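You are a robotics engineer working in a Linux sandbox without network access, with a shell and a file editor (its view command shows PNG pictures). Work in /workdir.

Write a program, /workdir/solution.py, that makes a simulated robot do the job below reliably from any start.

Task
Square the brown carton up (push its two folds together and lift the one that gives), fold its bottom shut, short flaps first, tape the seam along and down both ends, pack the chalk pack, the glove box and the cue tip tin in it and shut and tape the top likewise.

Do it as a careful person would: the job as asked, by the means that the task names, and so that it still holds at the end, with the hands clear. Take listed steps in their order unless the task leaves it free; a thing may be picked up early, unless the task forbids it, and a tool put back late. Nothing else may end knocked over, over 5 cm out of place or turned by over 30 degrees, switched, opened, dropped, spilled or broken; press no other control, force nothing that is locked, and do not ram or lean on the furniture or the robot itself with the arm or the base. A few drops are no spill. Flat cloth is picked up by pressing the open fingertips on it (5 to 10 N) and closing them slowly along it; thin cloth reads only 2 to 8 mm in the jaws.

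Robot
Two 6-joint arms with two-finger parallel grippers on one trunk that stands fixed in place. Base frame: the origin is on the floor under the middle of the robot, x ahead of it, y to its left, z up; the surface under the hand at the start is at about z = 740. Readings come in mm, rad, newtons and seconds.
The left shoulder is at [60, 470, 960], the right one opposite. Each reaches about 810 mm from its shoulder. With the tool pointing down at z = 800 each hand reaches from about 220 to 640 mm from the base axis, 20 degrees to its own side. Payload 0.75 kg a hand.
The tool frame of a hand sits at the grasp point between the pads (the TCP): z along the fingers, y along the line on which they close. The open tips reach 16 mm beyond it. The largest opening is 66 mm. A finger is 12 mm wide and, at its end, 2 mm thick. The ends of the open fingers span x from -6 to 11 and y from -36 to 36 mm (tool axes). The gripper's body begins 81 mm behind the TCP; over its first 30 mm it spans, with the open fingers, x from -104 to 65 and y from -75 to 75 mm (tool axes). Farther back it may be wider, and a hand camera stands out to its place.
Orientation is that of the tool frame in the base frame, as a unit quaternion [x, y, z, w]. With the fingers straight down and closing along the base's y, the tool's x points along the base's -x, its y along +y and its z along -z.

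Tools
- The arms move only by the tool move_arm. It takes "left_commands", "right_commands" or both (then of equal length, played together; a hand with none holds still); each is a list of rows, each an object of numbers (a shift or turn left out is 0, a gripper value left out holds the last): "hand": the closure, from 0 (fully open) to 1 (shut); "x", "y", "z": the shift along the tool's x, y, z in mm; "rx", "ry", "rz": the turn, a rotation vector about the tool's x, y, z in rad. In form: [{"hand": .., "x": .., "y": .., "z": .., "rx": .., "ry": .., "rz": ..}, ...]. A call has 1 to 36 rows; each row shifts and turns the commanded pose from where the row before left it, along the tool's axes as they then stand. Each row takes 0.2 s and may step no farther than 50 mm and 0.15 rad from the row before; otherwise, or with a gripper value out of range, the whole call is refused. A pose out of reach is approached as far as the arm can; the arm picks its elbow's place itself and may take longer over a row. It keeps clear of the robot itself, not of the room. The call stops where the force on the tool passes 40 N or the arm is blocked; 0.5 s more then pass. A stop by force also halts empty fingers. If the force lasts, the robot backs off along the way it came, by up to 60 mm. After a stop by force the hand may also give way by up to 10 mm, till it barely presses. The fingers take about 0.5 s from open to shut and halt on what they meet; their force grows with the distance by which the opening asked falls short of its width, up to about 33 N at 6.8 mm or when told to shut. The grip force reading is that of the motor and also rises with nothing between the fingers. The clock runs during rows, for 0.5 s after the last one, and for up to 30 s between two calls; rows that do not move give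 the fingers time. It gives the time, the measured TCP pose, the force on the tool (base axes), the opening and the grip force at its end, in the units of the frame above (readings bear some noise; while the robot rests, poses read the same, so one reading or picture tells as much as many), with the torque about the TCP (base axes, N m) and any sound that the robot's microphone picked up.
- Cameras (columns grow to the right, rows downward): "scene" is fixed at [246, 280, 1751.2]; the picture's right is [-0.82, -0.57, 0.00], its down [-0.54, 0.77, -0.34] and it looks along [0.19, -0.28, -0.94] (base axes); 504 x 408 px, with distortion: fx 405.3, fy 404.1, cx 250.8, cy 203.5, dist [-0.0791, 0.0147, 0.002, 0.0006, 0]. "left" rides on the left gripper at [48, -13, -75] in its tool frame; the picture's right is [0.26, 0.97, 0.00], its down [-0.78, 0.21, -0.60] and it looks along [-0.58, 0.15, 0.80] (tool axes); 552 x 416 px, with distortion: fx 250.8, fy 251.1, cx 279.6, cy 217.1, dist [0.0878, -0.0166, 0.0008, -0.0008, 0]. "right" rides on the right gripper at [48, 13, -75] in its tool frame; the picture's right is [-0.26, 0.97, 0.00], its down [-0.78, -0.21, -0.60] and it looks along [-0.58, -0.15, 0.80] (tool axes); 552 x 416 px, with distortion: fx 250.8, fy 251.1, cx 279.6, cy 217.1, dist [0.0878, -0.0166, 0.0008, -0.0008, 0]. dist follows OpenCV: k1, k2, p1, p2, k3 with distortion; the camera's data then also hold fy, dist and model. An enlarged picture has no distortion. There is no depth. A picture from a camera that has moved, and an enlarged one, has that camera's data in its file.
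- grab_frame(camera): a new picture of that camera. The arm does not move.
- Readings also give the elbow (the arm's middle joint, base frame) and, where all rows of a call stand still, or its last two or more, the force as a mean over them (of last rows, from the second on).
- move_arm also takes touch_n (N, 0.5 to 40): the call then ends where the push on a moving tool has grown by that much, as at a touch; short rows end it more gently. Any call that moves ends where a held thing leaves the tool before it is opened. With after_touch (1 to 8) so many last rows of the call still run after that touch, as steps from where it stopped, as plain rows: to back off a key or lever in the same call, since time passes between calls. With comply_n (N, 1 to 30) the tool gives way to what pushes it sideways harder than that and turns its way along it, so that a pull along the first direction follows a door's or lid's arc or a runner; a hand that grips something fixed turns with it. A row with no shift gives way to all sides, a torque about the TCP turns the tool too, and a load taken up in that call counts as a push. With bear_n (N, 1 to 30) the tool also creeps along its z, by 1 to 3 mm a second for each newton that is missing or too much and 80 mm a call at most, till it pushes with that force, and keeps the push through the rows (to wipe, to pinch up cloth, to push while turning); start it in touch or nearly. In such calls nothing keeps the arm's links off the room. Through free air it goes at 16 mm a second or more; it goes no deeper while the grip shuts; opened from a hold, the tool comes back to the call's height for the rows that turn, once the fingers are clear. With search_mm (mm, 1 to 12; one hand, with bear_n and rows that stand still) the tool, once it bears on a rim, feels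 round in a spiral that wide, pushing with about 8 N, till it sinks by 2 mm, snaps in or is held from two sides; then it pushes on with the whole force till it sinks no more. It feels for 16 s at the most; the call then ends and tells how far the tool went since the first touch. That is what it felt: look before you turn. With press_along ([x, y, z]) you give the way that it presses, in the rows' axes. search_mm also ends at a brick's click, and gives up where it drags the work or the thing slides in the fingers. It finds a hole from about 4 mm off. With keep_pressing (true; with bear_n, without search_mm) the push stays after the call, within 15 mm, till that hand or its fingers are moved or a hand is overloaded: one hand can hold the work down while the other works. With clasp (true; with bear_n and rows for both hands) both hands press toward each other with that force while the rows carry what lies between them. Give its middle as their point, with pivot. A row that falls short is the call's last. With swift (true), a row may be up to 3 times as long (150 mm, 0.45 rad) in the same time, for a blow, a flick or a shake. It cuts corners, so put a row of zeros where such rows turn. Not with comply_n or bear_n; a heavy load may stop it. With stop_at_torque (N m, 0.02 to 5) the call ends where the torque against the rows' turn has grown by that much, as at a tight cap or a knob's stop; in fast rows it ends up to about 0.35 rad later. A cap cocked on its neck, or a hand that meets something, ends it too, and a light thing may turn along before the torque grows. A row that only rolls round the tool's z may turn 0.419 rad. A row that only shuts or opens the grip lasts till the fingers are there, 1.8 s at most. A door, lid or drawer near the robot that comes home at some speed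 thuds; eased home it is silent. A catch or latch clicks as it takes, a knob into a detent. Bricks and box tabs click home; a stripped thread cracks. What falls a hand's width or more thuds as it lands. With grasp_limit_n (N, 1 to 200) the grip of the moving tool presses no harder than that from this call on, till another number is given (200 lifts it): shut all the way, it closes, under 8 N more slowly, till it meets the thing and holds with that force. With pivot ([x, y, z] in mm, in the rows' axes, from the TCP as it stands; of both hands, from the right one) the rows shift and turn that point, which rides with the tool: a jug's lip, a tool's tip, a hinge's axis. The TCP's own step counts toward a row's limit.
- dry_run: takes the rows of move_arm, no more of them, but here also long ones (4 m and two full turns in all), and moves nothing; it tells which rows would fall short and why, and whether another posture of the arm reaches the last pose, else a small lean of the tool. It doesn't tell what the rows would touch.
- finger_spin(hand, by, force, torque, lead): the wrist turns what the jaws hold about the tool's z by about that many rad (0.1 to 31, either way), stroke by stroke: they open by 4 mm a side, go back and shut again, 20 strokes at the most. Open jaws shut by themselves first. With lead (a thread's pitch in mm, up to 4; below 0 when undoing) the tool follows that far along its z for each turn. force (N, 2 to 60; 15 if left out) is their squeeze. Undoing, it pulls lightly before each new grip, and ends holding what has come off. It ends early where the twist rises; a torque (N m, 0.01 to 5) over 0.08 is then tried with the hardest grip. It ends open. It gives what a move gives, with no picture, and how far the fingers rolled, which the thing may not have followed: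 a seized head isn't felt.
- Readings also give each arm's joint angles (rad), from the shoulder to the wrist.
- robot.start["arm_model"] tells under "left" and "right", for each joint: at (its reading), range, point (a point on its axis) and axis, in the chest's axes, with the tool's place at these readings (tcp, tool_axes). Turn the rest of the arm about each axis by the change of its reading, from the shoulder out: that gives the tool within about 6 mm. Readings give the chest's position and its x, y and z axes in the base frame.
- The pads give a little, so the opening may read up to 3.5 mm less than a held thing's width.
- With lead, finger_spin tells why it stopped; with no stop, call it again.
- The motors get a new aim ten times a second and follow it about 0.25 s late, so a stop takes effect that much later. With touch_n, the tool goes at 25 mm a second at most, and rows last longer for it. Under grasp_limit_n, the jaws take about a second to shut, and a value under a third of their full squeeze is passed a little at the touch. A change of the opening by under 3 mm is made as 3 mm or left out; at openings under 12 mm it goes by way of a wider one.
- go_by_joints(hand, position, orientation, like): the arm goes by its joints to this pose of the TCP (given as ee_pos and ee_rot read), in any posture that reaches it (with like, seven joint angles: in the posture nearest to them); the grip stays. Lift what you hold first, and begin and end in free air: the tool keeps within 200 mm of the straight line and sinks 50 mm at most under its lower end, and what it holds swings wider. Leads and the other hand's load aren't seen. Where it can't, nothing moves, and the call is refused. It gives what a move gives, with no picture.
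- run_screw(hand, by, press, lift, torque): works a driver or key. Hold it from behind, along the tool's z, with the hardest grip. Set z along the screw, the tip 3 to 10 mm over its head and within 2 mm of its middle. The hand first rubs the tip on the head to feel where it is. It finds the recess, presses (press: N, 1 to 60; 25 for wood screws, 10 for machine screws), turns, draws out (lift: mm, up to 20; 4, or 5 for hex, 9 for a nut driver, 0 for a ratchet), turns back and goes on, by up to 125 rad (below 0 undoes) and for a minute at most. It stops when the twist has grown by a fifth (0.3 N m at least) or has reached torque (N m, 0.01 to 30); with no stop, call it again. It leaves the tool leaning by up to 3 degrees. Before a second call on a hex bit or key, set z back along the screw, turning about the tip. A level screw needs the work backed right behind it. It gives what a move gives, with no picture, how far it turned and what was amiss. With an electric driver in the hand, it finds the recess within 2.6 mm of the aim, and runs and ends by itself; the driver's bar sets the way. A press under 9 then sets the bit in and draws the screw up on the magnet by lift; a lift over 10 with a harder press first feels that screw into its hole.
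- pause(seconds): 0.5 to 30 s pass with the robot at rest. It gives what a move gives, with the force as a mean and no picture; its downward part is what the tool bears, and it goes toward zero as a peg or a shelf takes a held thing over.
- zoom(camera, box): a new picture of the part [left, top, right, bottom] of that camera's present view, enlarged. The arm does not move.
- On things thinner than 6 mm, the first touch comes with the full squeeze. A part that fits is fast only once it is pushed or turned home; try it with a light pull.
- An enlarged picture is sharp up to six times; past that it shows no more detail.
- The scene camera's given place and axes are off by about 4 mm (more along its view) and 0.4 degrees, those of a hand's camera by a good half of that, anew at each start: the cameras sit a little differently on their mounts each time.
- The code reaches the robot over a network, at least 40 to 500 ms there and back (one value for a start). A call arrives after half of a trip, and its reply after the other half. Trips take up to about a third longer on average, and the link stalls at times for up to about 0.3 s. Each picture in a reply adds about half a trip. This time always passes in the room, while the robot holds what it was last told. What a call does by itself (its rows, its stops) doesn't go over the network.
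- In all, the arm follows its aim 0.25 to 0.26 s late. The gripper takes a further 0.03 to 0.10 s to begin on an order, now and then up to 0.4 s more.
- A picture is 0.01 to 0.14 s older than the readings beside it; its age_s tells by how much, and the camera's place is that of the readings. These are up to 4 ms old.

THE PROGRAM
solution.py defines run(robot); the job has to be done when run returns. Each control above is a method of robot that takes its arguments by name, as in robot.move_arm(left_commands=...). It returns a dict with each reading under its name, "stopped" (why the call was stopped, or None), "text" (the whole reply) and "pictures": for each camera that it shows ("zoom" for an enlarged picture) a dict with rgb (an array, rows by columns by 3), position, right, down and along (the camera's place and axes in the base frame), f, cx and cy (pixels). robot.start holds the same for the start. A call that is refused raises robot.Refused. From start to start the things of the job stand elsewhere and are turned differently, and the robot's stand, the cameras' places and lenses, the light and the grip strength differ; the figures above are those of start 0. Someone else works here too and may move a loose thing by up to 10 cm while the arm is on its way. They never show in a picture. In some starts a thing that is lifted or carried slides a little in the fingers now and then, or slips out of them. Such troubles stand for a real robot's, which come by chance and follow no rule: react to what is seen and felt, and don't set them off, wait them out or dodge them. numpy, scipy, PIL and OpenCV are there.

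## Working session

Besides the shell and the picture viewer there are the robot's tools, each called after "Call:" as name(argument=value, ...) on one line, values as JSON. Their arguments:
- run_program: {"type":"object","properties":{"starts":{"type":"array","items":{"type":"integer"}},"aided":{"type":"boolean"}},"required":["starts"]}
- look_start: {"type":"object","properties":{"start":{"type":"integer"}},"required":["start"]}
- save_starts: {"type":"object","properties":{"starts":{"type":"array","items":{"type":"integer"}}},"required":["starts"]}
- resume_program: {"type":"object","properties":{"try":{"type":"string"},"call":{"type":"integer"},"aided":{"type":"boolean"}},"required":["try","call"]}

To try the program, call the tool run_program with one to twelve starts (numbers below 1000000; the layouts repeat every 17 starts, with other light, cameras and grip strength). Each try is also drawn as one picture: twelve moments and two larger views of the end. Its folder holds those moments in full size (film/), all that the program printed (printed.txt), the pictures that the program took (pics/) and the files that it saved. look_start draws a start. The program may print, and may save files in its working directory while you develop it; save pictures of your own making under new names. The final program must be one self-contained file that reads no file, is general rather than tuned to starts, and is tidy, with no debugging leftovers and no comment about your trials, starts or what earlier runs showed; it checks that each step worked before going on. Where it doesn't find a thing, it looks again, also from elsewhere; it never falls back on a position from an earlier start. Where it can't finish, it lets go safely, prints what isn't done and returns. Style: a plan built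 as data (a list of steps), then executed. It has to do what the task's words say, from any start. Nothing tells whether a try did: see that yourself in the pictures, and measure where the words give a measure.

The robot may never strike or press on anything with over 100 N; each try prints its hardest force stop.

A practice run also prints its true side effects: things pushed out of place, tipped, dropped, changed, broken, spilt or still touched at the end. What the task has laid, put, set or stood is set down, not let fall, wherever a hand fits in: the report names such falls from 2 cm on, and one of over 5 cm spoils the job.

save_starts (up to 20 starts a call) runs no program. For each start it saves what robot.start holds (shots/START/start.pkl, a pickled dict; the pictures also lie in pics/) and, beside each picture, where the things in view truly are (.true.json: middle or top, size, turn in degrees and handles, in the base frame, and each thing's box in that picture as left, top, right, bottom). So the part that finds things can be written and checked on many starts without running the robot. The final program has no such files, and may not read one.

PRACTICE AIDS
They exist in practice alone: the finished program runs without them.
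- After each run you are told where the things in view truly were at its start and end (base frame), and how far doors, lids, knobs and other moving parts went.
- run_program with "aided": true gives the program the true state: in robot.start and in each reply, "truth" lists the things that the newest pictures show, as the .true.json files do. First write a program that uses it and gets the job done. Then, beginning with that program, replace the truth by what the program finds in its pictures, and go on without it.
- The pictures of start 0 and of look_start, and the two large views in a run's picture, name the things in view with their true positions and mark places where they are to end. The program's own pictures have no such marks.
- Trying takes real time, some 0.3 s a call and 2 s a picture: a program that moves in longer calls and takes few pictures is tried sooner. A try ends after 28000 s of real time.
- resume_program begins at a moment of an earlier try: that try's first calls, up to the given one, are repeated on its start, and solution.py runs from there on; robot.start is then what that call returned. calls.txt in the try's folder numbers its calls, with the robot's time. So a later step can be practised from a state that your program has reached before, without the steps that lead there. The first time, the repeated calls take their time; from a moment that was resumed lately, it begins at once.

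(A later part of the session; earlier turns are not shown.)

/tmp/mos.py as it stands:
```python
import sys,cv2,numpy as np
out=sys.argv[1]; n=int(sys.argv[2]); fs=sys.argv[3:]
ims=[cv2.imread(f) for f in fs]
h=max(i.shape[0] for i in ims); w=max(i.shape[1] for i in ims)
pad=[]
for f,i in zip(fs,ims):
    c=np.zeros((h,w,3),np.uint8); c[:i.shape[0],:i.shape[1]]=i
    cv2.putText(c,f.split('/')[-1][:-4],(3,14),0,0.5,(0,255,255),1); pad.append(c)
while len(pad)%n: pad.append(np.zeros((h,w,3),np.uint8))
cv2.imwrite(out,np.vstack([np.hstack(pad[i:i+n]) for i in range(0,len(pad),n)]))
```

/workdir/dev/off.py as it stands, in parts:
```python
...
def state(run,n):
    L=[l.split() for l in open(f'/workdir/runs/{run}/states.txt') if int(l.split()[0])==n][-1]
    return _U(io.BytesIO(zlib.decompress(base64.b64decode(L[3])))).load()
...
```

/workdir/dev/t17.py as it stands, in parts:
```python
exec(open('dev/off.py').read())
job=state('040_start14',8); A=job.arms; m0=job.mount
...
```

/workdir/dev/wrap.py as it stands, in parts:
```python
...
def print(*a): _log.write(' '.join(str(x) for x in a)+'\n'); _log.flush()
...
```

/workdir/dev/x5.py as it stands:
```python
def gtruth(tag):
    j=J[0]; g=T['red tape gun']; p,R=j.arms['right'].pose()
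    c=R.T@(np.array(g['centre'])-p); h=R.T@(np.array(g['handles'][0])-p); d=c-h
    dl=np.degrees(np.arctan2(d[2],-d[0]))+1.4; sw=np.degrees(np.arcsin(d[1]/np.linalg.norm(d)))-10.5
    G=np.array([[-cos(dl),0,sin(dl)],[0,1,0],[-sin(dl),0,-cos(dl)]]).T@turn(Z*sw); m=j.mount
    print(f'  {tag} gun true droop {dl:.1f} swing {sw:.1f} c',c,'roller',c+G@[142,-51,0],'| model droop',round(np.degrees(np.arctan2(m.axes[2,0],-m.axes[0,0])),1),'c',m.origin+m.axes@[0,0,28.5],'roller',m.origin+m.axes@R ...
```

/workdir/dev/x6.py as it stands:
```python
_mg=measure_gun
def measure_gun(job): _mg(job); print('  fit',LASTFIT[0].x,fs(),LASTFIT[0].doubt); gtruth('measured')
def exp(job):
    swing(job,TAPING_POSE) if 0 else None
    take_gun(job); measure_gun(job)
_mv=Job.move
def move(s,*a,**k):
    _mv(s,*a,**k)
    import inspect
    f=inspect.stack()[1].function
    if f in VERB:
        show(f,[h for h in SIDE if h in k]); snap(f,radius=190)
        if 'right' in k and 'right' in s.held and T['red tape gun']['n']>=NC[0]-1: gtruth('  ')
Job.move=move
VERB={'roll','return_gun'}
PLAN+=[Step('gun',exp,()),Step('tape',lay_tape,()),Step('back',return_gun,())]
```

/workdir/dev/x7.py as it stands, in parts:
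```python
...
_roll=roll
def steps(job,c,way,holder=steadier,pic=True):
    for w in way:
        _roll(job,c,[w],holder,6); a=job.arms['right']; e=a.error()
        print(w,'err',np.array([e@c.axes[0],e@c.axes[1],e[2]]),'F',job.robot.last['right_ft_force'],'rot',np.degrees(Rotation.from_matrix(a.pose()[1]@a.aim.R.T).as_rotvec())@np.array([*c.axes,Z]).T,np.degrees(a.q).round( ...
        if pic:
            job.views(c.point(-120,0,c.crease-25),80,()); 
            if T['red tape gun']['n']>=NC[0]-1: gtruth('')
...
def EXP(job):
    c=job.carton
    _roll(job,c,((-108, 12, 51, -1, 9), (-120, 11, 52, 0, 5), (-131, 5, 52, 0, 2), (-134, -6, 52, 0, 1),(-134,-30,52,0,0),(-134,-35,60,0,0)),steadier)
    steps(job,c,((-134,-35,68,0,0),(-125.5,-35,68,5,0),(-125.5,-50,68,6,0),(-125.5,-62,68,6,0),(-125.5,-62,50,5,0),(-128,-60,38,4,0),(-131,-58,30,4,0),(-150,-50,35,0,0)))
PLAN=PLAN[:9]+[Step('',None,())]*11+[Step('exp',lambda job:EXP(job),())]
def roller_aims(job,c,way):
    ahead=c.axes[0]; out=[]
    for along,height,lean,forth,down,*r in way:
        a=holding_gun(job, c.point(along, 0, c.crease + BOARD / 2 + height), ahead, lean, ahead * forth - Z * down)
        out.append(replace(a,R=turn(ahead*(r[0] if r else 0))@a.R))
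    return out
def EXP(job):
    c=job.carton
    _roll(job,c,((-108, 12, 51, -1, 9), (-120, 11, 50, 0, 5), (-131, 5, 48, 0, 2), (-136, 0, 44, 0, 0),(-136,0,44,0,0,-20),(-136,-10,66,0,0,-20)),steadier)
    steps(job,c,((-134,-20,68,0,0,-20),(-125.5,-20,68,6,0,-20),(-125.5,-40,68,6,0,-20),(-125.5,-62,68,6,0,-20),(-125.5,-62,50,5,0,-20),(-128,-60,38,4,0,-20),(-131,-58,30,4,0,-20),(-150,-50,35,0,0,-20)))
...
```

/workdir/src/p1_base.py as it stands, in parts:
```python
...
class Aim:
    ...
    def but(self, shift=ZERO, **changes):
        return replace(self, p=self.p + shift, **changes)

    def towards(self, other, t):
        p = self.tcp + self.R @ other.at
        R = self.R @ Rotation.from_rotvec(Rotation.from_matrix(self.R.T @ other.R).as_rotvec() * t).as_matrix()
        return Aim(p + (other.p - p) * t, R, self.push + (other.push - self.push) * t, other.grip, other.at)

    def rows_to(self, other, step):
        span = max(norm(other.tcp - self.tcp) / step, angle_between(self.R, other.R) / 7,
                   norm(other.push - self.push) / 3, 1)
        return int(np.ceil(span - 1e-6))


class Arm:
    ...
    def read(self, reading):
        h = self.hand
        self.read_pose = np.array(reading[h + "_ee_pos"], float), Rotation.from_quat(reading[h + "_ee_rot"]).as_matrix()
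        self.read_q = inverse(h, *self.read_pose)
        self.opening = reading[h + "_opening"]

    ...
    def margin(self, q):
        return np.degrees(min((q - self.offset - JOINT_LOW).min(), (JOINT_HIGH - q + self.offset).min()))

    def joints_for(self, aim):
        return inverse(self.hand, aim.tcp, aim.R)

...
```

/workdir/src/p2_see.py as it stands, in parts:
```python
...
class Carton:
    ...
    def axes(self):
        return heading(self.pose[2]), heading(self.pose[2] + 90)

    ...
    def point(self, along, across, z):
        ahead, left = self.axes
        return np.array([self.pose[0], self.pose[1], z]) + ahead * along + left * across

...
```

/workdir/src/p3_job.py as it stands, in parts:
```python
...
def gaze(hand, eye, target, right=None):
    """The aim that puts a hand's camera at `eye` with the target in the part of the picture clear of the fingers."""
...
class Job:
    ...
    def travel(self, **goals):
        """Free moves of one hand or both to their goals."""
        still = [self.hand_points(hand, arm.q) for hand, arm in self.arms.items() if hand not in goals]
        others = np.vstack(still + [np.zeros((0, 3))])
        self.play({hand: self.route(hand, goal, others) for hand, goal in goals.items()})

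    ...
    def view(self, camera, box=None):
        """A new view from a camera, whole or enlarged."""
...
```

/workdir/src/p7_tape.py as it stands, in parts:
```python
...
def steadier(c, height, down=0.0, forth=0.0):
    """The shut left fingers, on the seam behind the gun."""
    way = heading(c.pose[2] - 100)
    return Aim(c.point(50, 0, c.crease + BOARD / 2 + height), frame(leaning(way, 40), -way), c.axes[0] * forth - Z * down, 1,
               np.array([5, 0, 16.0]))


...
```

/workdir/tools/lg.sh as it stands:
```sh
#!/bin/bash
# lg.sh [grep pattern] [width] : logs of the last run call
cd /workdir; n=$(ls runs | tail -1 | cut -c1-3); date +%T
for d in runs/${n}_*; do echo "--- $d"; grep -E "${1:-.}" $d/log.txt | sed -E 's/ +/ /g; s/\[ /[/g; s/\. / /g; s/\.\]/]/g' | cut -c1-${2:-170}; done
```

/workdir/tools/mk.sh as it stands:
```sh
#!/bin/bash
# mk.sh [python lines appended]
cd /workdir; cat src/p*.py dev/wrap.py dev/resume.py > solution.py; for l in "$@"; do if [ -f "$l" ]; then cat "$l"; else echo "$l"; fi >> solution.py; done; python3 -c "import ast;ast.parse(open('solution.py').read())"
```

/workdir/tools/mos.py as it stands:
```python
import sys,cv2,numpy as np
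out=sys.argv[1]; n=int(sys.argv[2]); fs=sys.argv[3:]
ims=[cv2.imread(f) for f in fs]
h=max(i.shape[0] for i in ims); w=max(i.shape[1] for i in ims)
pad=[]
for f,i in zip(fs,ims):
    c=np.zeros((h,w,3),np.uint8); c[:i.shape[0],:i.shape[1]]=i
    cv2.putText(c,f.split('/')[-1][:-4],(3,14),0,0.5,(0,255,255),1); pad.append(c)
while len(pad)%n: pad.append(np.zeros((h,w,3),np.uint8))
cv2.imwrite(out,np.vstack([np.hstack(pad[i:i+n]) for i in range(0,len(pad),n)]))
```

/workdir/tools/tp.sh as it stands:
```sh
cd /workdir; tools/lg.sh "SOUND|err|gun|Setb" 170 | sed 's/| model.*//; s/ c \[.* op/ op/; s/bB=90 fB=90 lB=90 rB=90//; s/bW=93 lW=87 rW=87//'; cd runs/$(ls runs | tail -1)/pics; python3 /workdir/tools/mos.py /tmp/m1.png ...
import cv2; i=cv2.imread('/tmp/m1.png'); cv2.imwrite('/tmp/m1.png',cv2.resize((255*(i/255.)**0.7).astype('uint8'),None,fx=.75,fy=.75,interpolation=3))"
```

View /tmp/m1.png

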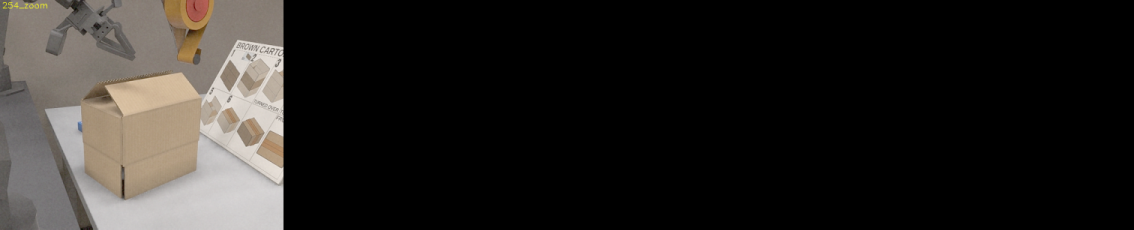

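```bash
cd /workdir && cat > dev/t18.py <<'E'
exec(open('dev/off.py').read())
job=state('042_start14',20); A=job.arms; c=job.carton
s=open('dev/x7.py').read(); exec(s[s.index('def roller_aims'):s.rindex('def EXP')])
def chk(way):
    P=roller_aims(job,c,way)
    for w,a,b in zip(way[1:],P,P[1:]):
        n=a.rows_to(b,6); Q=np.degrees([A['right'].joints_for(a.towards(b,k/n)) for k in range(n+1)])
        print(w,Q[-1].round(),'minq5',Q[:,4].min().round(),'jump',np.abs(np.diff(Q,axis=0)).max().round())
chk(((-100,12,51,0,0),(-108, 12, 47, -1, 9), (-120, 11, 42, 0, 5), (-131, 5, 38, 0, 2), (-136, 0, 36, 0, 0),(-136,0,36,0,0,-24),(-136,-10,66,0,0,-24),(-134,-20,68,0,0,-24),(-125.5,-20,68,6,0,-24),(-125.5,-40,68,6,0,-24),(-125.5,-62,68,6,0,-24),(-125.5,-62,50,5,0,-24),(-128,-60,38,4,0,-24),(-131,-58,30,4,0,-24),(-150,-50,35,0,0,-24)))
chk(((-100,12,51,0,0),(-108, 12, 51, -1, 9), (-120, 11, 50, 0, 5), (-131, 5, 48, 0, 2), (-136, 0, 44, 0, 0),(-136,0,44,0,0,-20),(-136,-10,66,0,0,-20),(-134,-20,68,0,0,-20)))
E
python3 dev/t18.py
```

```text
(-108, 12, 47, -1, 9) [ 58. -39. 144.  65.  24.  55.] minq5 19.0 jump 4.0
(-120, 11, 42, 0, 5) [ 56. -38. 140.  58.  29.  66.] minq5 24.0 jump 6.0
(-131, 5, 38, 0, 2) [ 55. -37. 138.  56.  33.  70.] minq5 29.0 jump 5.0
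(-136, 0, 36, 0, 0) [ 54. -36. 138.  56.  34.  72.] minq5 33.0 jump 2.0
(-136, 0, 36, 0, 0, -24) [ 77. -20. 119.  -0.  41. 125.] minq5 32.0 jump 6.0
(-136, -10, 66, 0, 0, -24) [ 100.  -29.  149.  -75.   27. -174.] minq5 25.0 jump 355.0
(-134, -20, 68, 0, 0, -24) [ 101.  -28.  152.  -87.   27. -162.] minq5 26.0 jump 4.0
(-125.5, -20, 68, 6, 0, -24) [  98.  -27.  151.  -89.   24. -162.] minq5 24.0 jump 1.0
(-125.5, -40, 68, 6, 0, -24) [  98.  -24.  154. -102.   25. -148.] minq5 24.0 jump 4.0
(-125.5, -62, 68, 6, 0, -24) [  98.  -19.  156. -115.   27. -133.] minq5 25.0 jump 4.0
(-125.5, -62, 50, 5, 0, -24) [ 85. -21. 140. -38.  16. 155.] minq5 16.0 jump 351.0
(-128, -60, 38, 4, 0, -24) [ 77. -17. 129.  -2.  26. 124.] minq5 16.0 jump 8.0
(-131, -58, 30, 4, 0, -24) [ 72. -13. 121.   8.  35. 118.] minq5 26.0 jump 3.0
(-150, -50, 35, 0, 0, -24) [ 79. -19. 127.  -2.  32. 129.] minq5 32.0 jump 2.0
(-108, 12, 51, -1, 9) [ 62. -40. 147.  72.  18.  46.] minq5 18.0 jump 1.0
(-120, 11, 50, 0, 5) [ 64. -42. 148.  64.  16.  56.] minq5 16.0 jump 5.0
(-131, 5, 48, 0, 2) [ 65. -43. 148.  59.  17.  63.] minq5 16.0 jump 4.0
(-136, 0, 44, 0, 0) [ 62. -42. 145.  57.  22.  67.] minq5 17.0 jump 5.0
(-136, 0, 44, 0, 0, -20) [ 81. -28. 130.  -8.  30. 128.] minq5 21.0 jump 10.0
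(-136, -10, 66, 0, 0, -20) [  99.  -32.  152.  -83.   25. -164.] minq5 22.0 jump 354.0
(-134, -20, 68, 0, 0, -20) [ 100.  -30.  155.  -96.   26. -152.] minq5 25.0 jump 4.0
```

```bash
cd /workdir && sed -i '/^chk/d' dev/t18.py && cat >> dev/x7.py <<'E'
W1=((-108, 12, 51, -1, 9), (-120, 11, 50, 0, 5), (-131, 5, 48, 0, 2), (-134, 0, 48, 0, 0),(-134,0,48,0,0,12),(-134,-10,60,0,0,12))
W2=((-134,-20,62,0,0,12),(-125.5,-20,62,4,0,12),(-125.5,-40,62,5,0,12),(-125.5,-62,61,5,0,12),(-125.5,-62,50,5,0,12),(-128,-60,38,4,0,12),(-131,-58,30,4,0,12),(-150,-50,35,0,0,12))
def EXP(job):
    c=job.carton; _roll(job,c,W1,steadier); steps(job,c,W2)
E
cat >> dev/t18.py <<'E'
exec(s[s.rindex('W1=(('):s.rindex('def EXP')]); chk(((-100,12,51,0,0),)+W1+W2)
E
sed -i "s/s.index('def roller_aims'):s.rindex('def EXP')/s.index('def roller_aims'):s.index('    return out')+15/" dev/t18.py; python3 dev/t18.py;  tools/mk.sh dev/x5.py dev/x6.py dev/x7.py
```

```text
(-108, 12, 51, -1, 9) [ 62. -40. 147.  72.  18.  46.] minq5 18.0 jump 1.0
(-120, 11, 50, 0, 5) [ 64. -42. 148.  64.  16.  56.] minq5 16.0 jump 5.0
(-131, 5, 48, 0, 2) [ 65. -43. 148.  59.  17.  63.] minq5 16.0 jump 4.0
(-134, 0, 48, 0, 0) [ 66. -43. 149.  60.  16.  62.] minq5 16.0 jump 1.0
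(-134, 0, 48, 0, 0, 12) [ 49. -47. 158.  99.  33.  24.] minq5 16.0 jump 12.0
(-134, -10, 60, 0, 0, 12) [ 72. -46. 170. 166.  28. -46.] minq5 25.0 jump 11.0
(-134, -20, 62, 0, 0, 12) [ 76. -41. 172. 177.  36. -57.] minq5 28.0 jump 5.0
(-125.5, -20, 62, 4, 0, 12) [ 71. -39. 172. 169.  38. -51.] minq5 36.0 jump 4.0
(-125.5, -40, 62, 5, 0, 12) [ 71. -30. 174. 171.  49. -54.] minq5 38.0 jump 3.0
(-125.5, -62, 61, 5, 0, 12) [ 69. -19. 175. 170.  60. -54.] minq5 49.0 jump 3.0
(-125.5, -62, 50, 5, 0, 12) [ 50. -32. 167. 131.  43. -16.] minq5 43.0 jump 7.0
(-128, -60, 38, 4, 0, 12) [ 37. -31. 156. 100.  48.  19.] minq5 43.0 jump 6.0
(-131, -58, 30, 4, 0, 12) [ 33. -27. 149.  89.  53.  34.] minq5 48.0 jump 3.0
(-150, -50, 35, 0, 0, 12) [ 38. -36. 155.  92.  47.  31.] minq5 47.0 jump 2.0
```

```bash
cd /workdir && sed -i 's/W2=((-134,-20,62,0,0,12),(-125.5,-20,62,4,0,12),(-125.5,-40,62,5,0,12)/W2=((-134,-20,60,0,0,12),(-125.5,-20,62,4,0,12),(-125.5,-40,62,5,0,12)/' dev/x7.py; tools/mk.sh dev/x5.py dev/x6.py dev/x7.py
```

```text
(no output)
```

Call:
resume_program(try="042_start14", call=223, aided=true)

```text
start 14: the program ran to its end; ended at 384 s after 18 calls; force stops 0; side effects: carton back bottom is still touched; carton front bottom is still touched; tape gun is still touched; picture: runs/044_start14/film.png
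truly, at the start (base frame, mm): brown carton middle [351.0, -79.0, 742.0], turned -67.0 degrees; chalk pack middle [354.0, 232.0, 753.0], turned -168.0 degrees; brown carton inside top [310.0, -96.0, 818.0], turned -67.0 degrees; glove box middle [481.0, 130.0, 756.0], turned 114.0 degrees; cue tip tin middle [527.0, -5.0, 752.0], turned 6.0 degrees; brown carton front bottom flap middle [269.0, -113.0, 742.0], turned to 0.0 degrees (shut 90.0, open 0.0); brown carton left bottom flap middle [260.0, -79.0, 748.0], turned to 0.0 degrees (shut 90.0, open 0.0); brown carton left wall middle [338.0, -47.0, 748.0], turned to 2.0 degrees (shut 90.0, open 0.0); brown carton back wall middle [409.0, -218.0, 751.0], turned to 178.0 degrees (shut 90.0, open 0.0); brown carton back bottom flap middle [327.0, -252.0, 751.0], turned to 0.0 degrees (shut 90.0, open 0.0); brown carton left top flap middle [416.0, -14.0, 748.0], turned to 0.0 degrees (shut 90.0, open 0.0); brown carton front top flap middle [434.0, -45.0, 742.0], turned to 0.0 degrees (shut 90.0, open 0.0); brown carton right bottom flap middle [344.0, -283.0, 744.0], turned to -0.0 degrees (shut 90.0, open 0.0); brown carton right wall middle [423.0, -250.0, 744.0], turned to 2.0 degrees (shut 90.0, open 0.0); brown carton back top flap middle [491.0, -184.0, 751.0], turned to 0.0 degrees (shut 90.0, open 0.0); brown carton right top flap middle [501.0, -218.0, 744.0], turned to -0.0 degrees (shut 90.0, open 0.0)
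truly, at the end (base frame, mm): brown carton middle [405.0, -164.0, 866.0], turned 20.0 degrees; chalk pack middle [354.0, 232.0, 753.0], turned -168.0 degrees; brown carton inside top [379.0, -91.0, 911.0], turned 20.0 degrees; glove box middle [494.0, 218.0, 756.0], turned 120.0 degrees; cue tip tin middle [524.0, 337.0, 752.0], turned -9.0 degrees; brown carton right bottom flap middle [450.0, -64.0, 913.0], turned to 90.1 degrees (shut 90.0, open 0.0); brown carton back bottom flap middle [372.0, -53.0, 917.0], turned to 90.3 degrees (shut 90.0, open 0.0); red tape gun middle [211.0, -197.0, 1006.0], turned 28.0 degrees; brown carton front bottom flap middle [392.0, -128.0, 917.0], turned to 90.3 degrees (shut 90.0, open 0.0); brown carton right wall middle [487.0, -52.0, 866.0], turned to 87.4 degrees (shut 90.0, open 0.0); brown carton back wall middle [359.0, -17.0, 866.0], turned to 92.6 degrees (shut 90.0, open 0.0); brown carton left bottom flap middle [313.0, -117.0, 913.0], turned to 90.0 degrees (shut 90.0, open 0.0); brown carton left wall middle [276.0, -128.0, 866.0], turned to 87.4 degrees (shut 90.0, open 0.0); brown carton back top flap middle [359.0, -19.0, 778.0], turned to 3.6 degrees (shut 90.0, open 0.0); brown carton front top flap middle [405.0, -164.0, 778.0], turned to -0.0 degrees (shut 90.0, open 0.0); brown carton left top flap middle [276.0, -128.0, 781.0], turned to -0.0 degrees (shut 90.0, open 0.0)
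truly, parts that move: brown carton front bottom flap turns from 90 (shut) to 0 (open) degrees: 0 at the start, 0 to 90.3 on the way, 90.3 at the end; brown carton left bottom flap turns from 90 (shut) to 0 (open) degrees: 0 at the start, 0 to 90 on the way, 90 at the end; brown carton left wall turns from 90 (shut) to 0 (open) degrees: 2 at the start, 2 to 87.4 on the way, 87.4 at the end; brown carton back wall turns from 90 (shut) to 0 (open) degrees: 178 at the start, 92.6 to 178 on the way, 92.6 at the end; brown carton back bottom flap turns from 90 (shut) to 0 (open) degrees: 0 at the start, 0 to 90.3 on the way, 90.3 at the end; brown carton left top flap turns from 90 (shut) to 0 (open) degrees: 0 at the start, 0 to 0 on the way, -0 at the end; brown carton front top flap turns from 90 (shut) to 0 (open) degrees: 0 at the start, -0.2 to 0.3 on the way, -0 at the end; brown carton right bottom flap turns from 90 (shut) to 0 (open) degrees: -0 at the start, -0 to 90.1 on the way, 90.1 at the end
```

```bash
/workdir/tools/tp.sh
```

```text
15:21:05
--- runs/044_start14
(-134, -20, 60, 0, 0, 12) err [2.9 -3.1 0.4] F [0.7, -1.2, 0.1] rot [-0.4 -0.9 0.1] [72 -43 171 168 32 -48]
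 gun true droop 36.6 swing -0.5 c [-41.3 18.5 17.4] roller [-154.9 -33.8 101.9] 
(-125.5, -20, 62, 4, 0, 12) err [4.9 -5 1.9] F [-3.3, -1.0, 1.7] rot [-0.4 -1.3 -0.3] [71 -39 172 169 38 -51]
 gun true droop 35.8 swing -0.8 c [-41.8 18.4 16.9] roller [-156.4 -34.6 99.6] 
(-125.5, -40, 62, 5, 0, 12) err [7.5 -7.7 4.1] F [-0.1, -0.7, 1.0] rot [-0.8 -1.8 -0.8] [71 -30 174 171 49 -54]
 gun true droop 34.4 swing -1.8 c [-42.5 18 15.6] roller [-158.3 -37.4 94.9] 
(-125.5, -62, 61, 5, 0, 12) err [7.9 -4.6 5.5] F [-3.2, -0.5, 2.0] rot [-0.7 -1.9 -0.3] [69 -19 175 170 60 -54]
 gun true droop 34.5 swing -2.2 c [-42 17.9 16.1] roller [-157.4 -38.6 95.3] 
(-125.5, -62, 50, 5, 0, 12) err [10.1 -7.3 6.7] F [0.1, 0.1, -9.3] rot [-0.6 -2.5 -0.6] [50 -32 167 131 43 -16]
 gun true droop 34.9 swing -2.2 c [-41 17.5 16 ] roller [-155.8 -38.9 96.1] 
(-128, -60, 38, 4, 0, 12) err [7.6 -5.4 3.2] F [-6.6, -2.0, -4.6] rot [-0.5 -2 -0.1] [37 -31 156 100 48 19]
 gun true droop 34.5 swing -1.7 c [-41.1 18.2 15.6] roller [-156.8 -37 95.2] 
(-131, -58, 30, 4, 0, 12) err [5.5 0.1 3.7] F [-8.4, -2.7, -2.9] rot [-0 -2.1 0.7] [33 -27 149 89 53 34]
 gun true droop 31.4 swing -2.5 c [-41.7 16.9 13.6] roller [-160.9 -40.1 86.3] 
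(-150, -50, 35, 0, 0, 12) err [3.8 -3 2.4] F [5.0, 1.3, -2.8] rot [0.1 -1 0 ] [38 -36 155 92 47 31]
 gun true droop 31.4 swing -2.2 c [-41.8 17.1 13 ] roller [-161.2 -39.4 86 ] 
```

View /tmp/m1.png

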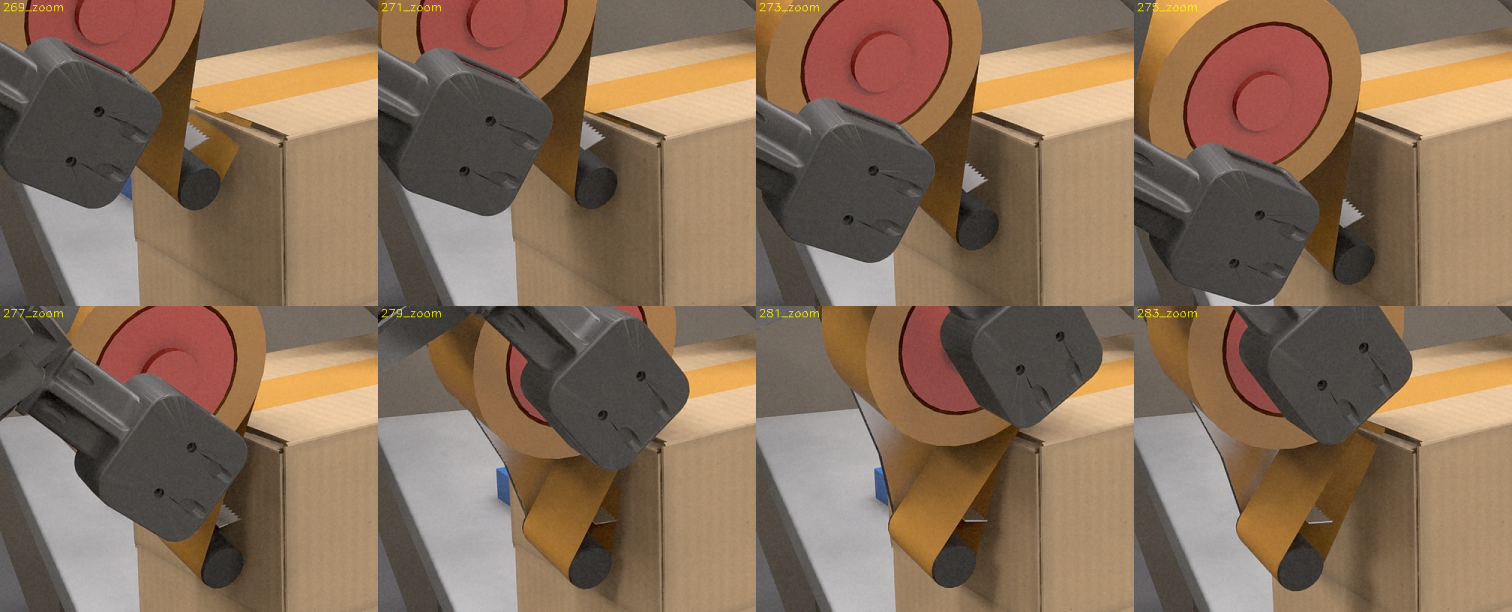

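```bash
cd /workdir && cat >> dev/x7.py <<'E'
W1=((-104,12,51,-1,8),)
W2=((-110,12,52,-1,7), (-118,9,52,0,6), (-123,4,52,2,5), (-125.5,-4,53,5,2), (-125.5,-12,54,6,0), (-125.5,-30,55,6,0), (-125.5,-60,55,6,0),(-128,-60,38,4,0),(-131,-58,30,4,0),(-150,-50,35,0,0))
def EXP(job):
    c=job.carton; _roll(job,c,W1,steadier); steps(job,c,W2)
    job.move(15,left=[steadier(c,0),steadier(c,90).but(c.axes[1]*60)])
    t=c.point(113,0,c.crease-30)
    for eye in ((610,110,1030),(600,150,1050),(580,130,1080)):
        g=gaze('left',np.array(eye,float),t).but(grip=0)
        if job.arms['left'].margin(job.arms['left'].joints_for(g))>0:
            job.travel(left=g); job.view('left',[120,40,440,280]); job.view('left',[120,40,440,280]); break
E
python3 dev/t18.py;  tools/mk.sh dev/x5.py dev/x6.py dev/x7.py; cat >> dev/t18.py <<'E'
t=c.point(113,0,c.crease-30)
for eye in ((610,110,1030),(600,150,1050),(580,130,1080)): print(np.degrees(A['left'].joints_for(gaze('left',np.array(eye,float),t))).round())
E
python3 dev/t18.py | tail -3
```

```text
(-104, 12, 51, -1, 8) [ 61. -40. 147.  74.  18.  44.] minq5 18.0 jump 1.0
(-110, 12, 52, -1, 7) [ 63. -41. 149.  74.  16.  44.] minq5 16.0 jump 1.0
(-118, 9, 52, 0, 6) [ 66. -43. 150.  72.  13.  47.] minq5 13.0 jump 2.0
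(-123, 4, 52, 2, 5) [ 67. -43. 151.  73.  12.  46.] minq5 12.0 jump 1.0
(-125.5, -4, 53, 5, 2) [ 70. -43. 153.  88.   9.  31.] minq5 9.0 jump 9.0
(-125.5, -12, 54, 6, 0) [ 71. -42. 155. 113.   8.   6.] minq5 8.0 jump 14.0
(-125.5, -30, 55, 6, 0) [ 72. -40. 159. 149.  11. -31.] minq5 8.0 jump 11.0
(-125.5, -60, 55, 6, 0) [ 72. -33. 163. 163.  21. -46.] minq5 11.0 jump 4.0
(-128, -60, 38, 4, 0) [ 54. -31. 148.  82.  27.  40.] minq5 18.0 jump 13.0
(-131, -58, 30, 4, 0) [ 48. -27. 141.  70.  37.  56.] minq5 27.0 jump 4.0
(-150, -50, 35, 0, 0) [ 56. -35. 147.  69.  28.  57.] minq5 28.0 jump 2.0
[-29.  67.  11. -50. 122.  36.]
[-26.  64.  11. -48. 118.  42.]
[-29.  61.  11. -41. 119.  36.]
```

```bash
cd /workdir && sed -i 's/((610,110,1030),(600,150,1050),(580,130,1080))/((540,170,940),(520,200,950),(500,200,950))/' dev/x7.py dev/t18.py; python3 dev/t18.py | tail -3; tools/mk.sh dev/x5.py dev/x6.py dev/x7.py
```

```text
[-24.  53.  47. -59.  82.  92.]
[-22.  41.  66. -60.  74.  99.]
[-23.  36.  76. -62.  66. 102.]
```

Call:
resume_program(try="042_start14", call=223, aided=true)

```text
start 14: the program ran to its end; ended at 388 s after 26 calls; force stops 0; side effects: tape gun is still touched; picture: runs/045_start14/film.png
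truly, at the start (base frame, mm): brown carton middle [351.0, -79.0, 742.0], turned -67.0 degrees; chalk pack middle [354.0, 232.0, 753.0], turned -168.0 degrees; brown carton inside top [310.0, -96.0, 818.0], turned -67.0 degrees; glove box middle [481.0, 130.0, 756.0], turned 114.0 degrees; cue tip tin middle [527.0, -5.0, 752.0], turned 6.0 degrees; brown carton front bottom flap middle [269.0, -113.0, 742.0], turned to 0.0 degrees (shut 90.0, open 0.0); brown carton left bottom flap middle [260.0, -79.0, 748.0], turned to 0.0 degrees (shut 90.0, open 0.0); brown carton left wall middle [338.0, -47.0, 748.0], turned to 2.0 degrees (shut 90.0, open 0.0); brown carton back wall middle [409.0, -218.0, 751.0], turned to 178.0 degrees (shut 90.0, open 0.0); brown carton back bottom flap middle [327.0, -252.0, 751.0], turned to 0.0 degrees (shut 90.0, open 0.0); brown carton left top flap middle [416.0, -14.0, 748.0], turned to 0.0 degrees (shut 90.0, open 0.0); brown carton front top flap middle [434.0, -45.0, 742.0], turned to 0.0 degrees (shut 90.0, open 0.0); brown carton right bottom flap middle [344.0, -283.0, 744.0], turned to -0.0 degrees (shut 90.0, open 0.0); brown carton right wall middle [423.0, -250.0, 744.0], turned to 2.0 degrees (shut 90.0, open 0.0); brown carton back top flap middle [491.0, -184.0, 751.0], turned to 0.0 degrees (shut 90.0, open 0.0); brown carton right top flap middle [501.0, -218.0, 744.0], turned to -0.0 degrees (shut 90.0, open 0.0)
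truly, at the end (base frame, mm): brown carton middle [407.0, -160.0, 866.0], turned 21.0 degrees; chalk pack middle [354.0, 232.0, 753.0], turned -168.0 degrees; brown carton inside top [379.0, -88.0, 911.0], turned 21.0 degrees; glove box middle [494.0, 218.0, 756.0], turned 120.0 degrees; cue tip tin middle [524.0, 337.0, 752.0], turned -9.0 degrees; red tape gun middle [201.0, -166.0, 1006.0], turned 17.0 degrees; brown carton right wall middle [486.0, -47.0, 866.0], turned to 87.4 degrees (shut 90.0, open 0.0); brown carton right bottom flap middle [450.0, -59.0, 913.0], turned to 90.1 degrees (shut 90.0, open 0.0); brown carton left bottom flap middle [314.0, -115.0, 913.0], turned to 90.0 degrees (shut 90.0, open 0.0); brown carton left wall middle [278.0, -127.0, 866.0], turned to 87.4 degrees (shut 90.0, open 0.0); brown carton right top flap middle [486.0, -47.0, 782.0], turned to -0.0 degrees (shut 90.0, open 0.0); brown carton back bottom flap middle [371.0, -50.0, 917.0], turned to 90.3 degrees (shut 90.0, open 0.0); brown carton back wall middle [357.0, -14.0, 866.0], turned to 92.6 degrees (shut 90.0, open 0.0); brown carton front bottom flap middle [393.0, -124.0, 917.0], turned to 90.3 degrees (shut 90.0, open 0.0); leaflet middle [736.0, -53.0, 873.0], turned -91.0 degrees; brown carton left top flap middle [278.0, -127.0, 782.0], turned to -0.0 degrees (shut 90.0, open 0.0)
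truly, parts that move: brown carton front bottom flap turns from 90 (shut) to 0 (open) degrees: 0 at the start, 0 to 90.3 on the way, 90.3 at the end; brown carton left bottom flap turns from 90 (shut) to 0 (open) degrees: 0 at the start, 0 to 90 on the way, 90 at the end; brown carton left wall turns from 90 (shut) to 0 (open) degrees: 2 at the start, 2 to 87.4 on the way, 87.4 at the end; brown carton back wall turns from 90 (shut) to 0 (open) degrees: 178 at the start, 92.6 to 178 on the way, 92.6 at the end; brown carton back bottom flap turns from 90 (shut) to 0 (open) degrees: 0 at the start, 0 to 90.3 on the way, 90.3 at the end; brown carton left top flap turns from 90 (shut) to 0 (open) degrees: 0 at the start, 0 to 0 on the way, -0 at the end; brown carton front top flap turns from 90 (shut) to 0 (open) degrees: 0 at the start, -0.2 to 1.2 on the way, 1 at the end; brown carton right bottom flap turns from 90 (shut) to 0 (open) degrees: -0 at the start, -0 to 90.1 on the way, 90.1 at the end
```

```bash
/workdir/tools/tp.sh 12
```

```text
15:23:17
--- runs/045_start14
(-110, 12, 52, -1, 7) err [-3.9 -0.5 -2.7] F [2.2, 1.8, 2.3] rot [1.5 1.1 -0.6] [63 -41 149 74 16 44]
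 gun true droop 37.3 swing 3.1 c [-39.9 23.3 16.5] roller [-154.9 -20 104 ] 
(-118, 9, 52, 0, 6) err [-6.3 -3.3 -10.8] F [2.7, 3.9, -2.1] rot [0.7 2.1 -0.6] [66 -43 150 72 13 47]
 gun true droop 37.0 swing 0.5 c [-40.9 20.8 16.2] roller [-154.7 -29 101.8] 
(-123, 4, 52, 2, 5) err [0.7 -5.1 -5.4] F [2.4, 4.1, -0.5] rot [0.5 0.3 -0.8] [67 -43 151 73 12 46]
 gun true droop 36.8 swing 0.2 c [-41.4 21.2 16 ] roller [-155.2 -29.2 101.2] 
(-125.5, -4, 53, 5, 2) err [6.9 -6.4 3 ] F [0.2, 1.1, -0.1] rot [-0.4 -1.7 -0.2] [70 -43 153 88 9 31]
 gun true droop 35.9 swing -1.6 c [-42.7 18.2 16 ] roller [-156.6 -36.6 98.4] 
(-125.5, -12, 54, 6, 0) err [11.5 -8.9 5.3] F [-0.7, -0.9, -1.5] rot [-1.7 -2.7 -0.4] [71 -42 155 113 8 6]
 gun true droop 35.5 swing -3.8 c [-43.6 15.3 17.4] roller [-156.2 -45 97.7] 
(-125.5, -30, 55, 6, 0) err [12.4 -9 5.6] F [-0.5, -0.4, -0.3] rot [-1.6 -3 -0.1] [72 -40 159 149 11 -31]
 gun true droop 35.0 swing -4.3 c [-43.4 14.7 16.6] roller [-156.2 -46.9 95.7] 
(-125.5, -60, 55, 6, 0) err [11.7 -6.1 7.4] F [0.0, 0.6, 0.2] rot [-1.3 -3 0.1] [72 -33 163 163 21 -46]
 gun true droop 35.2 swing -3.7 c [-42.9 15.9 16.7] roller [-156 -44 96.6] 
(-128, -60, 38, 4, 0) err [11.4 -7.3 3.3] F [-3.6, -2.4, -5.9] rot [-1 -2.3 0.3] [54 -31 148 82 27 40]
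 gun true droop 35.5 swing -3.4 c [-42.3 17.6 16.5] roller [-155.3 -41.6 97.1] 
(-131, -58, 30, 4, 0) err [9.2 -4.2 3.5] F [-6.3, -4.9, -3.5] rot [-0.5 -2.3 0.7] [48 -27 141 70 37 56]
 gun true droop 35.3 swing -3.6 c [-41.8 17.1 16 ] roller [-154.9 -42.8 96 ] 
(-150, -50, 35, 0, 0) err [3.5 -2.2 -0.1] F [3.6, 3.8, -3.6] rot [-0.1 -0.7 0 ] [56 -35 147 69 28 57]
 gun true droop 35.5 swing -3.0 c [-42.2 17.8 15.9] roller [-155.5 -40.6 96.6] 
```

View /tmp/m1.png

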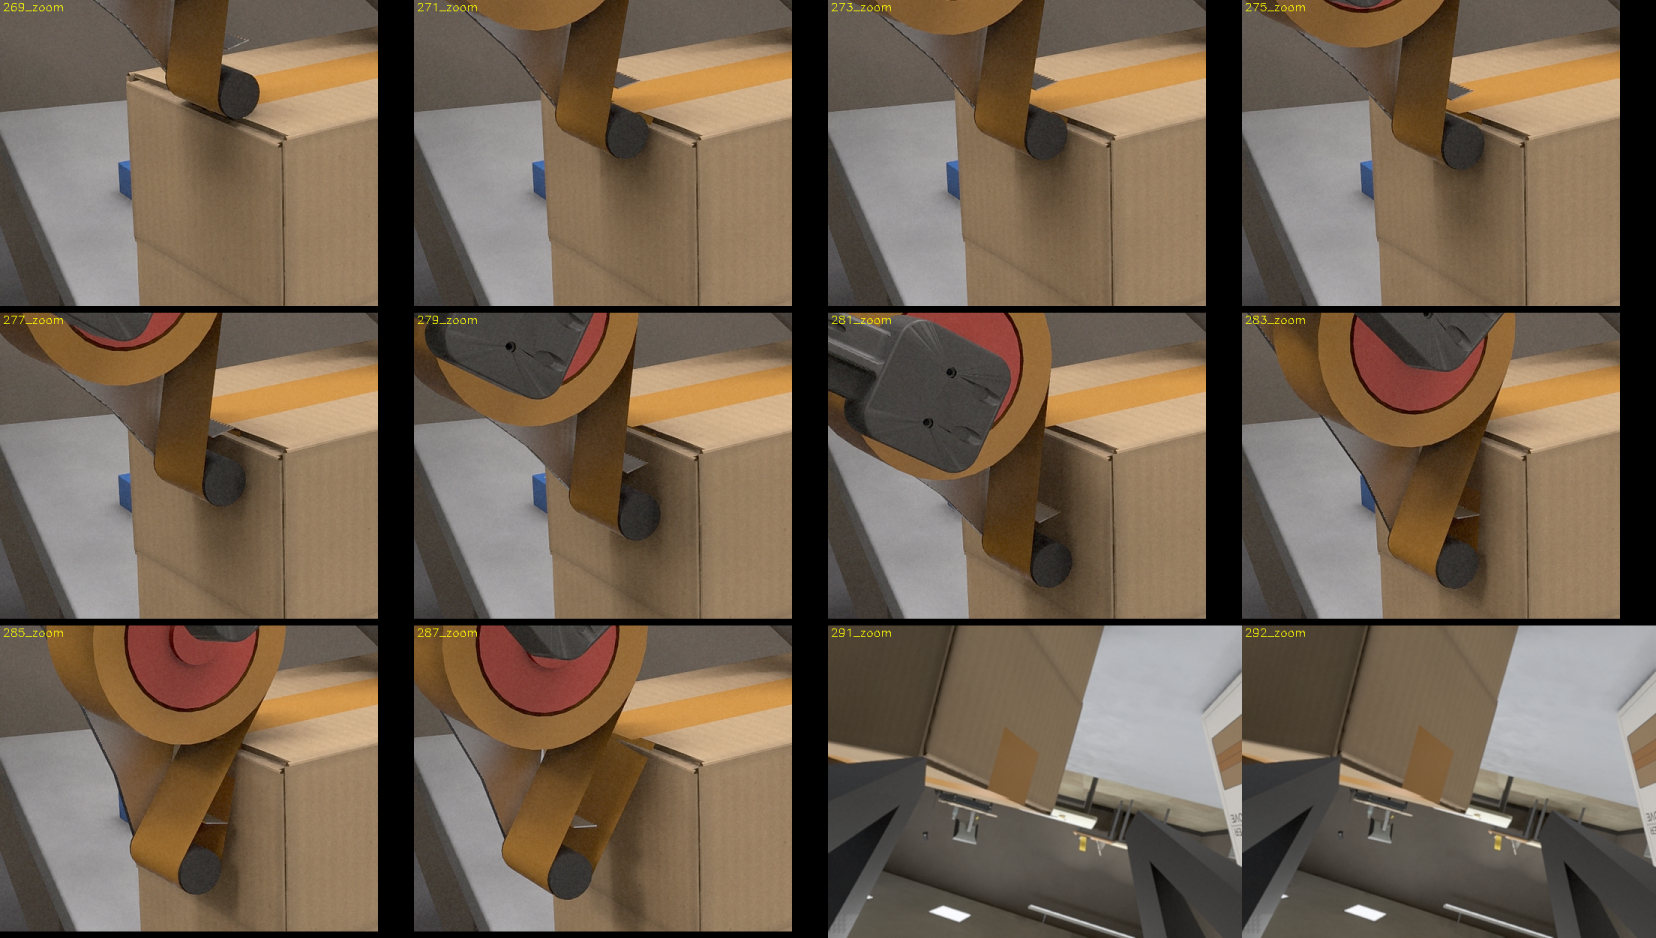

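```bash
cd /workdir && sed -i 's/out.append(replace(a,R=turn(ahead\*(r\[0\] if r else 0))@a.R))/out.append(replace(a,R=turn(Z*(r[0] if r else 0))@a.R))/' dev/x7.py && cat >> dev/x7.py <<'E'
W1=((-104,12,51,-1,8),(-110,12,52,-1,7), (-118,9,52,0,6), (-126,4,50,0,3),(-132,0,50,0,0,12),(-132,-6,70,0,0,12))
W2=((-127,-10,72,6,0,12),(-127,-35,72,6,0,12),(-135,-35,72,0,0,12),(-180,30,60,0,0,12),(-195,50,55,0,0,12),(-140,-30,52,0,0,0),(-125.5,-35,54,6,0),(-125.5,-70,54,6,0),(-128,-70,38,4,0),(-131,-68,30,4,0),(-150,-50,35,0,0))
def EXP(job):
    c=job.carton; _roll(job,c,W1,steadier); steps(job,c,W2)
E
python3 dev/t18.py | head -17;  tools/mk.sh dev/x5.py dev/x6.py dev/x7.py
```

```text
(-104, 12, 51, -1, 8) [ 61. -40. 147.  74.  18.  44.] minq5 18.0 jump 1.0
(-110, 12, 52, -1, 7) [ 63. -41. 149.  74.  16.  44.] minq5 16.0 jump 1.0
(-118, 9, 52, 0, 6) [ 66. -43. 150.  72.  13.  47.] minq5 13.0 jump 2.0
(-126, 4, 50, 0, 3) [ 66. -43. 149.  65.  14.  55.] minq5 13.0 jump 8.0
(-132, 0, 50, 0, 0, 12) [ 43. -42. 150.  76.  46.  31.] minq5 14.0 jump 8.0
(-132, -6, 70, 0, 0, 12) [ 52. -46. 171. 118.  39. -25.] minq5 38.0 jump 7.0
(-127, -10, 72, 6, 0, 12) [ 51. -41. 173. 125.  44. -36.] minq5 39.0 jump 5.0
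(-127, -35, 72, 6, 0, 12) [ 51. -29. 176. 135.  54. -51.] minq5 44.0 jump 3.0
(-135, -35, 72, 0, 0, 12) [ 55. -32. 177. 139.  52. -52.] minq5 52.0 jump 2.0
(-180, 30, 60, 0, 0, 12) [ 69. -63. 158.  58.  23.  54.] minq5 22.0 jump 7.0
(-195, 50, 55, 0, 0, 12) [ 71. -63. 151.  41.  29.  76.] minq5 23.0 jump 5.0
(-140, -30, 52, 0, 0, 0) [ 74. -42. 158. 130.   7.  -9.] minq5 6.0 jump 16.0
(-125.5, -35, 54, 6, 0) [ 71. -39. 159. 143.  12. -25.] minq5 7.0 jump 7.0
(-125.5, -70, 54, 6, 0) [ 71. -31. 163. 161.  23. -44.] minq5 12.0 jump 5.0
(-128, -70, 38, 4, 0) [ 54. -30. 150.  87.  27.  35.] minq5 20.0 jump 11.0
(-131, -68, 30, 4, 0) [ 48. -26. 142.  73.  36.  52.] minq5 27.0 jump 4.0
(-150, -50, 35, 0, 0) [ 56. -35. 147.  69.  28.  57.] minq5 28.0 jump 2.0
```

Call:
resume_program(try="042_start14", call=223, aided=true)

```text
start 14: the program ran to its end; ended at 396 s after 24 calls; force stops 0; side effects: carton back bottom is still touched; carton front bottom is still touched; tape gun is still touched; picture: runs/046_start14/film.png
truly, at the start (base frame, mm): brown carton middle [351.0, -79.0, 742.0], turned -67.0 degrees; chalk pack middle [354.0, 232.0, 753.0], turned -168.0 degrees; brown carton inside top [310.0, -96.0, 818.0], turned -67.0 degrees; glove box middle [481.0, 130.0, 756.0], turned 114.0 degrees; cue tip tin middle [527.0, -5.0, 752.0], turned 6.0 degrees; brown carton front bottom flap middle [269.0, -113.0, 742.0], turned to 0.0 degrees (shut 90.0, open 0.0); brown carton left bottom flap middle [260.0, -79.0, 748.0], turned to 0.0 degrees (shut 90.0, open 0.0); brown carton left wall middle [338.0, -47.0, 748.0], turned to 2.0 degrees (shut 90.0, open 0.0); brown carton back wall middle [409.0, -218.0, 751.0], turned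 to 178.0 degrees (shut 90.0, open 0.0); brown carton back bottom flap middle [327.0, -252.0, 751.0], turned to 0.0 degrees (shut 90.0, open 0.0); brown carton left top flap middle [416.0, -14.0, 748.0], turned to 0.0 degrees (shut 90.0, open 0.0); brown carton front top flap middle [434.0, -45.0, 742.0], turned to 0.0 degrees (shut 90.0, open 0.0); brown carton right bottom flap middle [344.0, -283.0, 744.0], turned to -0.0 degrees (shut 90.0, open 0.0); brown carton right wall middle [423.0, -250.0, 744.0], turned to 2.0 degrees (shut 90.0, open 0.0); brown carton back top flap middle [491.0, -184.0, 751.0], turned to 0.0 degrees (shut 90.0, open 0.0); brown carton right top flap middle [501.0, -218.0, 744.0], turned to -0.0 degrees (shut 90.0, open 0.0)
truly, at the end (base frame, mm): brown carton middle [405.0, -165.0, 866.0], turned 20.0 degrees; chalk pack middle [354.0, 232.0, 753.0], turned -168.0 degrees; brown carton inside top [379.0, -93.0, 911.0], turned 20.0 degrees; glove box middle [494.0, 218.0, 756.0], turned 120.0 degrees; cue tip tin middle [524.0, 337.0, 752.0], turned -9.0 degrees; brown carton right bottom flap middle [451.0, -65.0, 913.0], turned to 90.1 degrees (shut 90.0, open 0.0); brown carton back bottom flap middle [372.0, -54.0, 917.0], turned to 90.3 degrees (shut 90.0, open 0.0); brown carton front bottom flap middle [392.0, -129.0, 917.0], turned to 90.3 degrees (shut 90.0, open 0.0); red tape gun middle [207.0, -167.0, 1009.0], turned 17.0 degrees; brown carton right wall middle [487.0, -54.0, 866.0], turned to 87.4 degrees (shut 90.0, open 0.0); brown carton back wall middle [359.0, -18.0, 866.0], turned to 92.6 degrees (shut 90.0, open 0.0); brown carton left bottom flap middle [313.0, -118.0, 913.0], turned to 90.0 degrees (shut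 90.0, open 0.0); brown carton left wall middle [277.0, -130.0, 866.0], turned to 87.4 degrees (shut 90.0, open 0.0); brown carton back top flap middle [360.0, -20.0, 778.0], turned to 2.4 degrees (shut 90.0, open 0.0); brown carton front top flap middle [405.0, -164.0, 778.0], turned to 1.1 degrees (shut 90.0, open 0.0); brown carton left top flap middle [277.0, -130.0, 782.0], turned to -0.0 degrees (shut 90.0, open 0.0)
truly, parts that move: brown carton front bottom flap turns from 90 (shut) to 0 (open) degrees: 0 at the start, 0 to 90.3 on the way, 90.3 at the end; brown carton left bottom flap turns from 90 (shut) to 0 (open) degrees: 0 at the start, 0 to 90 on the way, 90 at the end; brown carton left wall turns from 90 (shut) to 0 (open) degrees: 2 at the start, 2 to 87.4 on the way, 87.4 at the end; brown carton back wall turns from 90 (shut) to 0 (open) degrees: 178 at the start, 92.6 to 178 on the way, 92.6 at the end; brown carton back bottom flap turns from 90 (shut) to 0 (open) degrees: 0 at the start, 0 to 90.3 on the way, 90.3 at the end; brown carton left top flap turns from 90 (shut) to 0 (open) degrees: 0 at the start, 0 to 0 on the way, -0 at the end; brown carton front top flap turns from 90 (shut) to 0 (open) degrees: 0 at the start, -0.3 to 1.1 on the way, 1.1 at the end; brown carton right bottom flap turns from 90 (shut) to 0 (open) degrees: -0 at the start, -0 to 90.1 on the way, 90.1 at the end
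```

```bash
/workdir/tools/tp.sh 12 | cut -c1-100
```

```text
15:26:05
--- runs/046_start14
 SOUND heard 373.0 rip
(-127, -10, 72, 6, 0, 12) err [3.7 -2.2 2.5] F [-5.5, -2.0, 1.1] rot [-0.5 -1.2 0.1] [51 -41 173 125
 gun true droop 36.3 swing -2.1 c [-41.6 15.8 17.1] roller [-154.5 -40.4 99.9] 
(-127, -35, 72, 6, 0, 12) err [6.3 -6.1 3.6] F [-4.2, -0.8, 0.8] rot [-0.5 -1.5 -0.6] [51 -29 176 13
 gun true droop 36.4 swing -3.1 c [-41.1 15.2 17 ] roller [-153 -43.4 99.5] 
(-135, -35, 72, 0, 0, 12) err [11.9 -5.3 7.3] F [5.1, 1.7, -8.2] rot [0.2 -1.9 -0.7] [55 -32 177 139
 gun true droop 36.1 swing -3.5 c [-41.2 14.7 17 ] roller [-153.1 -44.9 98.7] 
(-180, 30, 60, 0, 0, 12) err [8 -4.1 3.4] F [1.3, -0.9, -6.5] rot [0.3 -1.9 -0.1] [69 -63 158 58 23 
 gun true droop 37.0 swing -2.9 c [-40.4 17.8 16.8] roller [-151.6 -40.3 100.5] 
 SOUND heard 382.1 snap
(-195, 50, 55, 0, 0, 12) err [8.4 -5.2 -2 ] F [0.2, -1.3, -8.6] rot [-0.3 -1.5 -0.5] [71 -63 151 41 
 gun true droop 36.9 swing -3.4 c [-39.6 17.5 16.9] roller [-150.6 -41.8 100.1] 
(-140, -30, 52, 0, 0, 0) err [10.8 -6.5 2.6] F [-0.6, 0.1, -1.0] rot [-0.6 -1.5 -0.2] [74 -42 158 13
 gun true droop 36.4 swing -3.0 c [-42.2 17.9 17.4] roller [-154.1 -40.4 100.1] 
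(-125.5, -35, 54, 6, 0) err [15.7 -8.8 7.7] F [-5.0, 0.1, -1.0] rot [-1.3 -3.1 -0.2] [71 -39 159 143
 gun true droop 35.2 swing -4.7 c [-42.3 14.7 16.7] roller [-154.6 -47.8 95.8] 
(-125.5, -70, 54, 6, 0) err [17.6 -8.1 9.4] F [-2.8, -0.7, 1.0] rot [-1 -3 -0] [71 -31 163 161 23 -4
 gun true droop 35.7 swing -5.3 c [-42.1 14.8 17.1] roller [-153.2 -49.1 96.8] 
(-128, -70, 38, 4, 0) err [11.9 -4.2 7.1] F [-8.5, -4.8, -3.2] rot [-0.7 -2.7 0.8] [54 -30 150 87 27
 gun true droop 35.3 swing -5.0 c [-41.4 15.8 16 ] roller [-153.2 -47.3 95.2] 
(-131, -68, 30, 4, 0) err [8.5 2.1 7.2] F [-11.8, -4.5, -2.1] rot [0.1 -2.3 1.6] [48 -26 142 73 36 5
 gun true droop 34.7 swing -5.3 c [-41.6 15.2 15.5] roller [-153.9 -48.8 93.3] 
(-150, -50, 35, 0, 0) err [11.3 -6.4 3.5] F [3.9, 3.5, -4.1] rot [-0.2 -1.4 -0.7] [56 -35 147 69 28 
 gun true droop 35.9 swing -5.5 c [-41.7 15.6 16.3] roller [-152.3 -48.6 96.3] 
```

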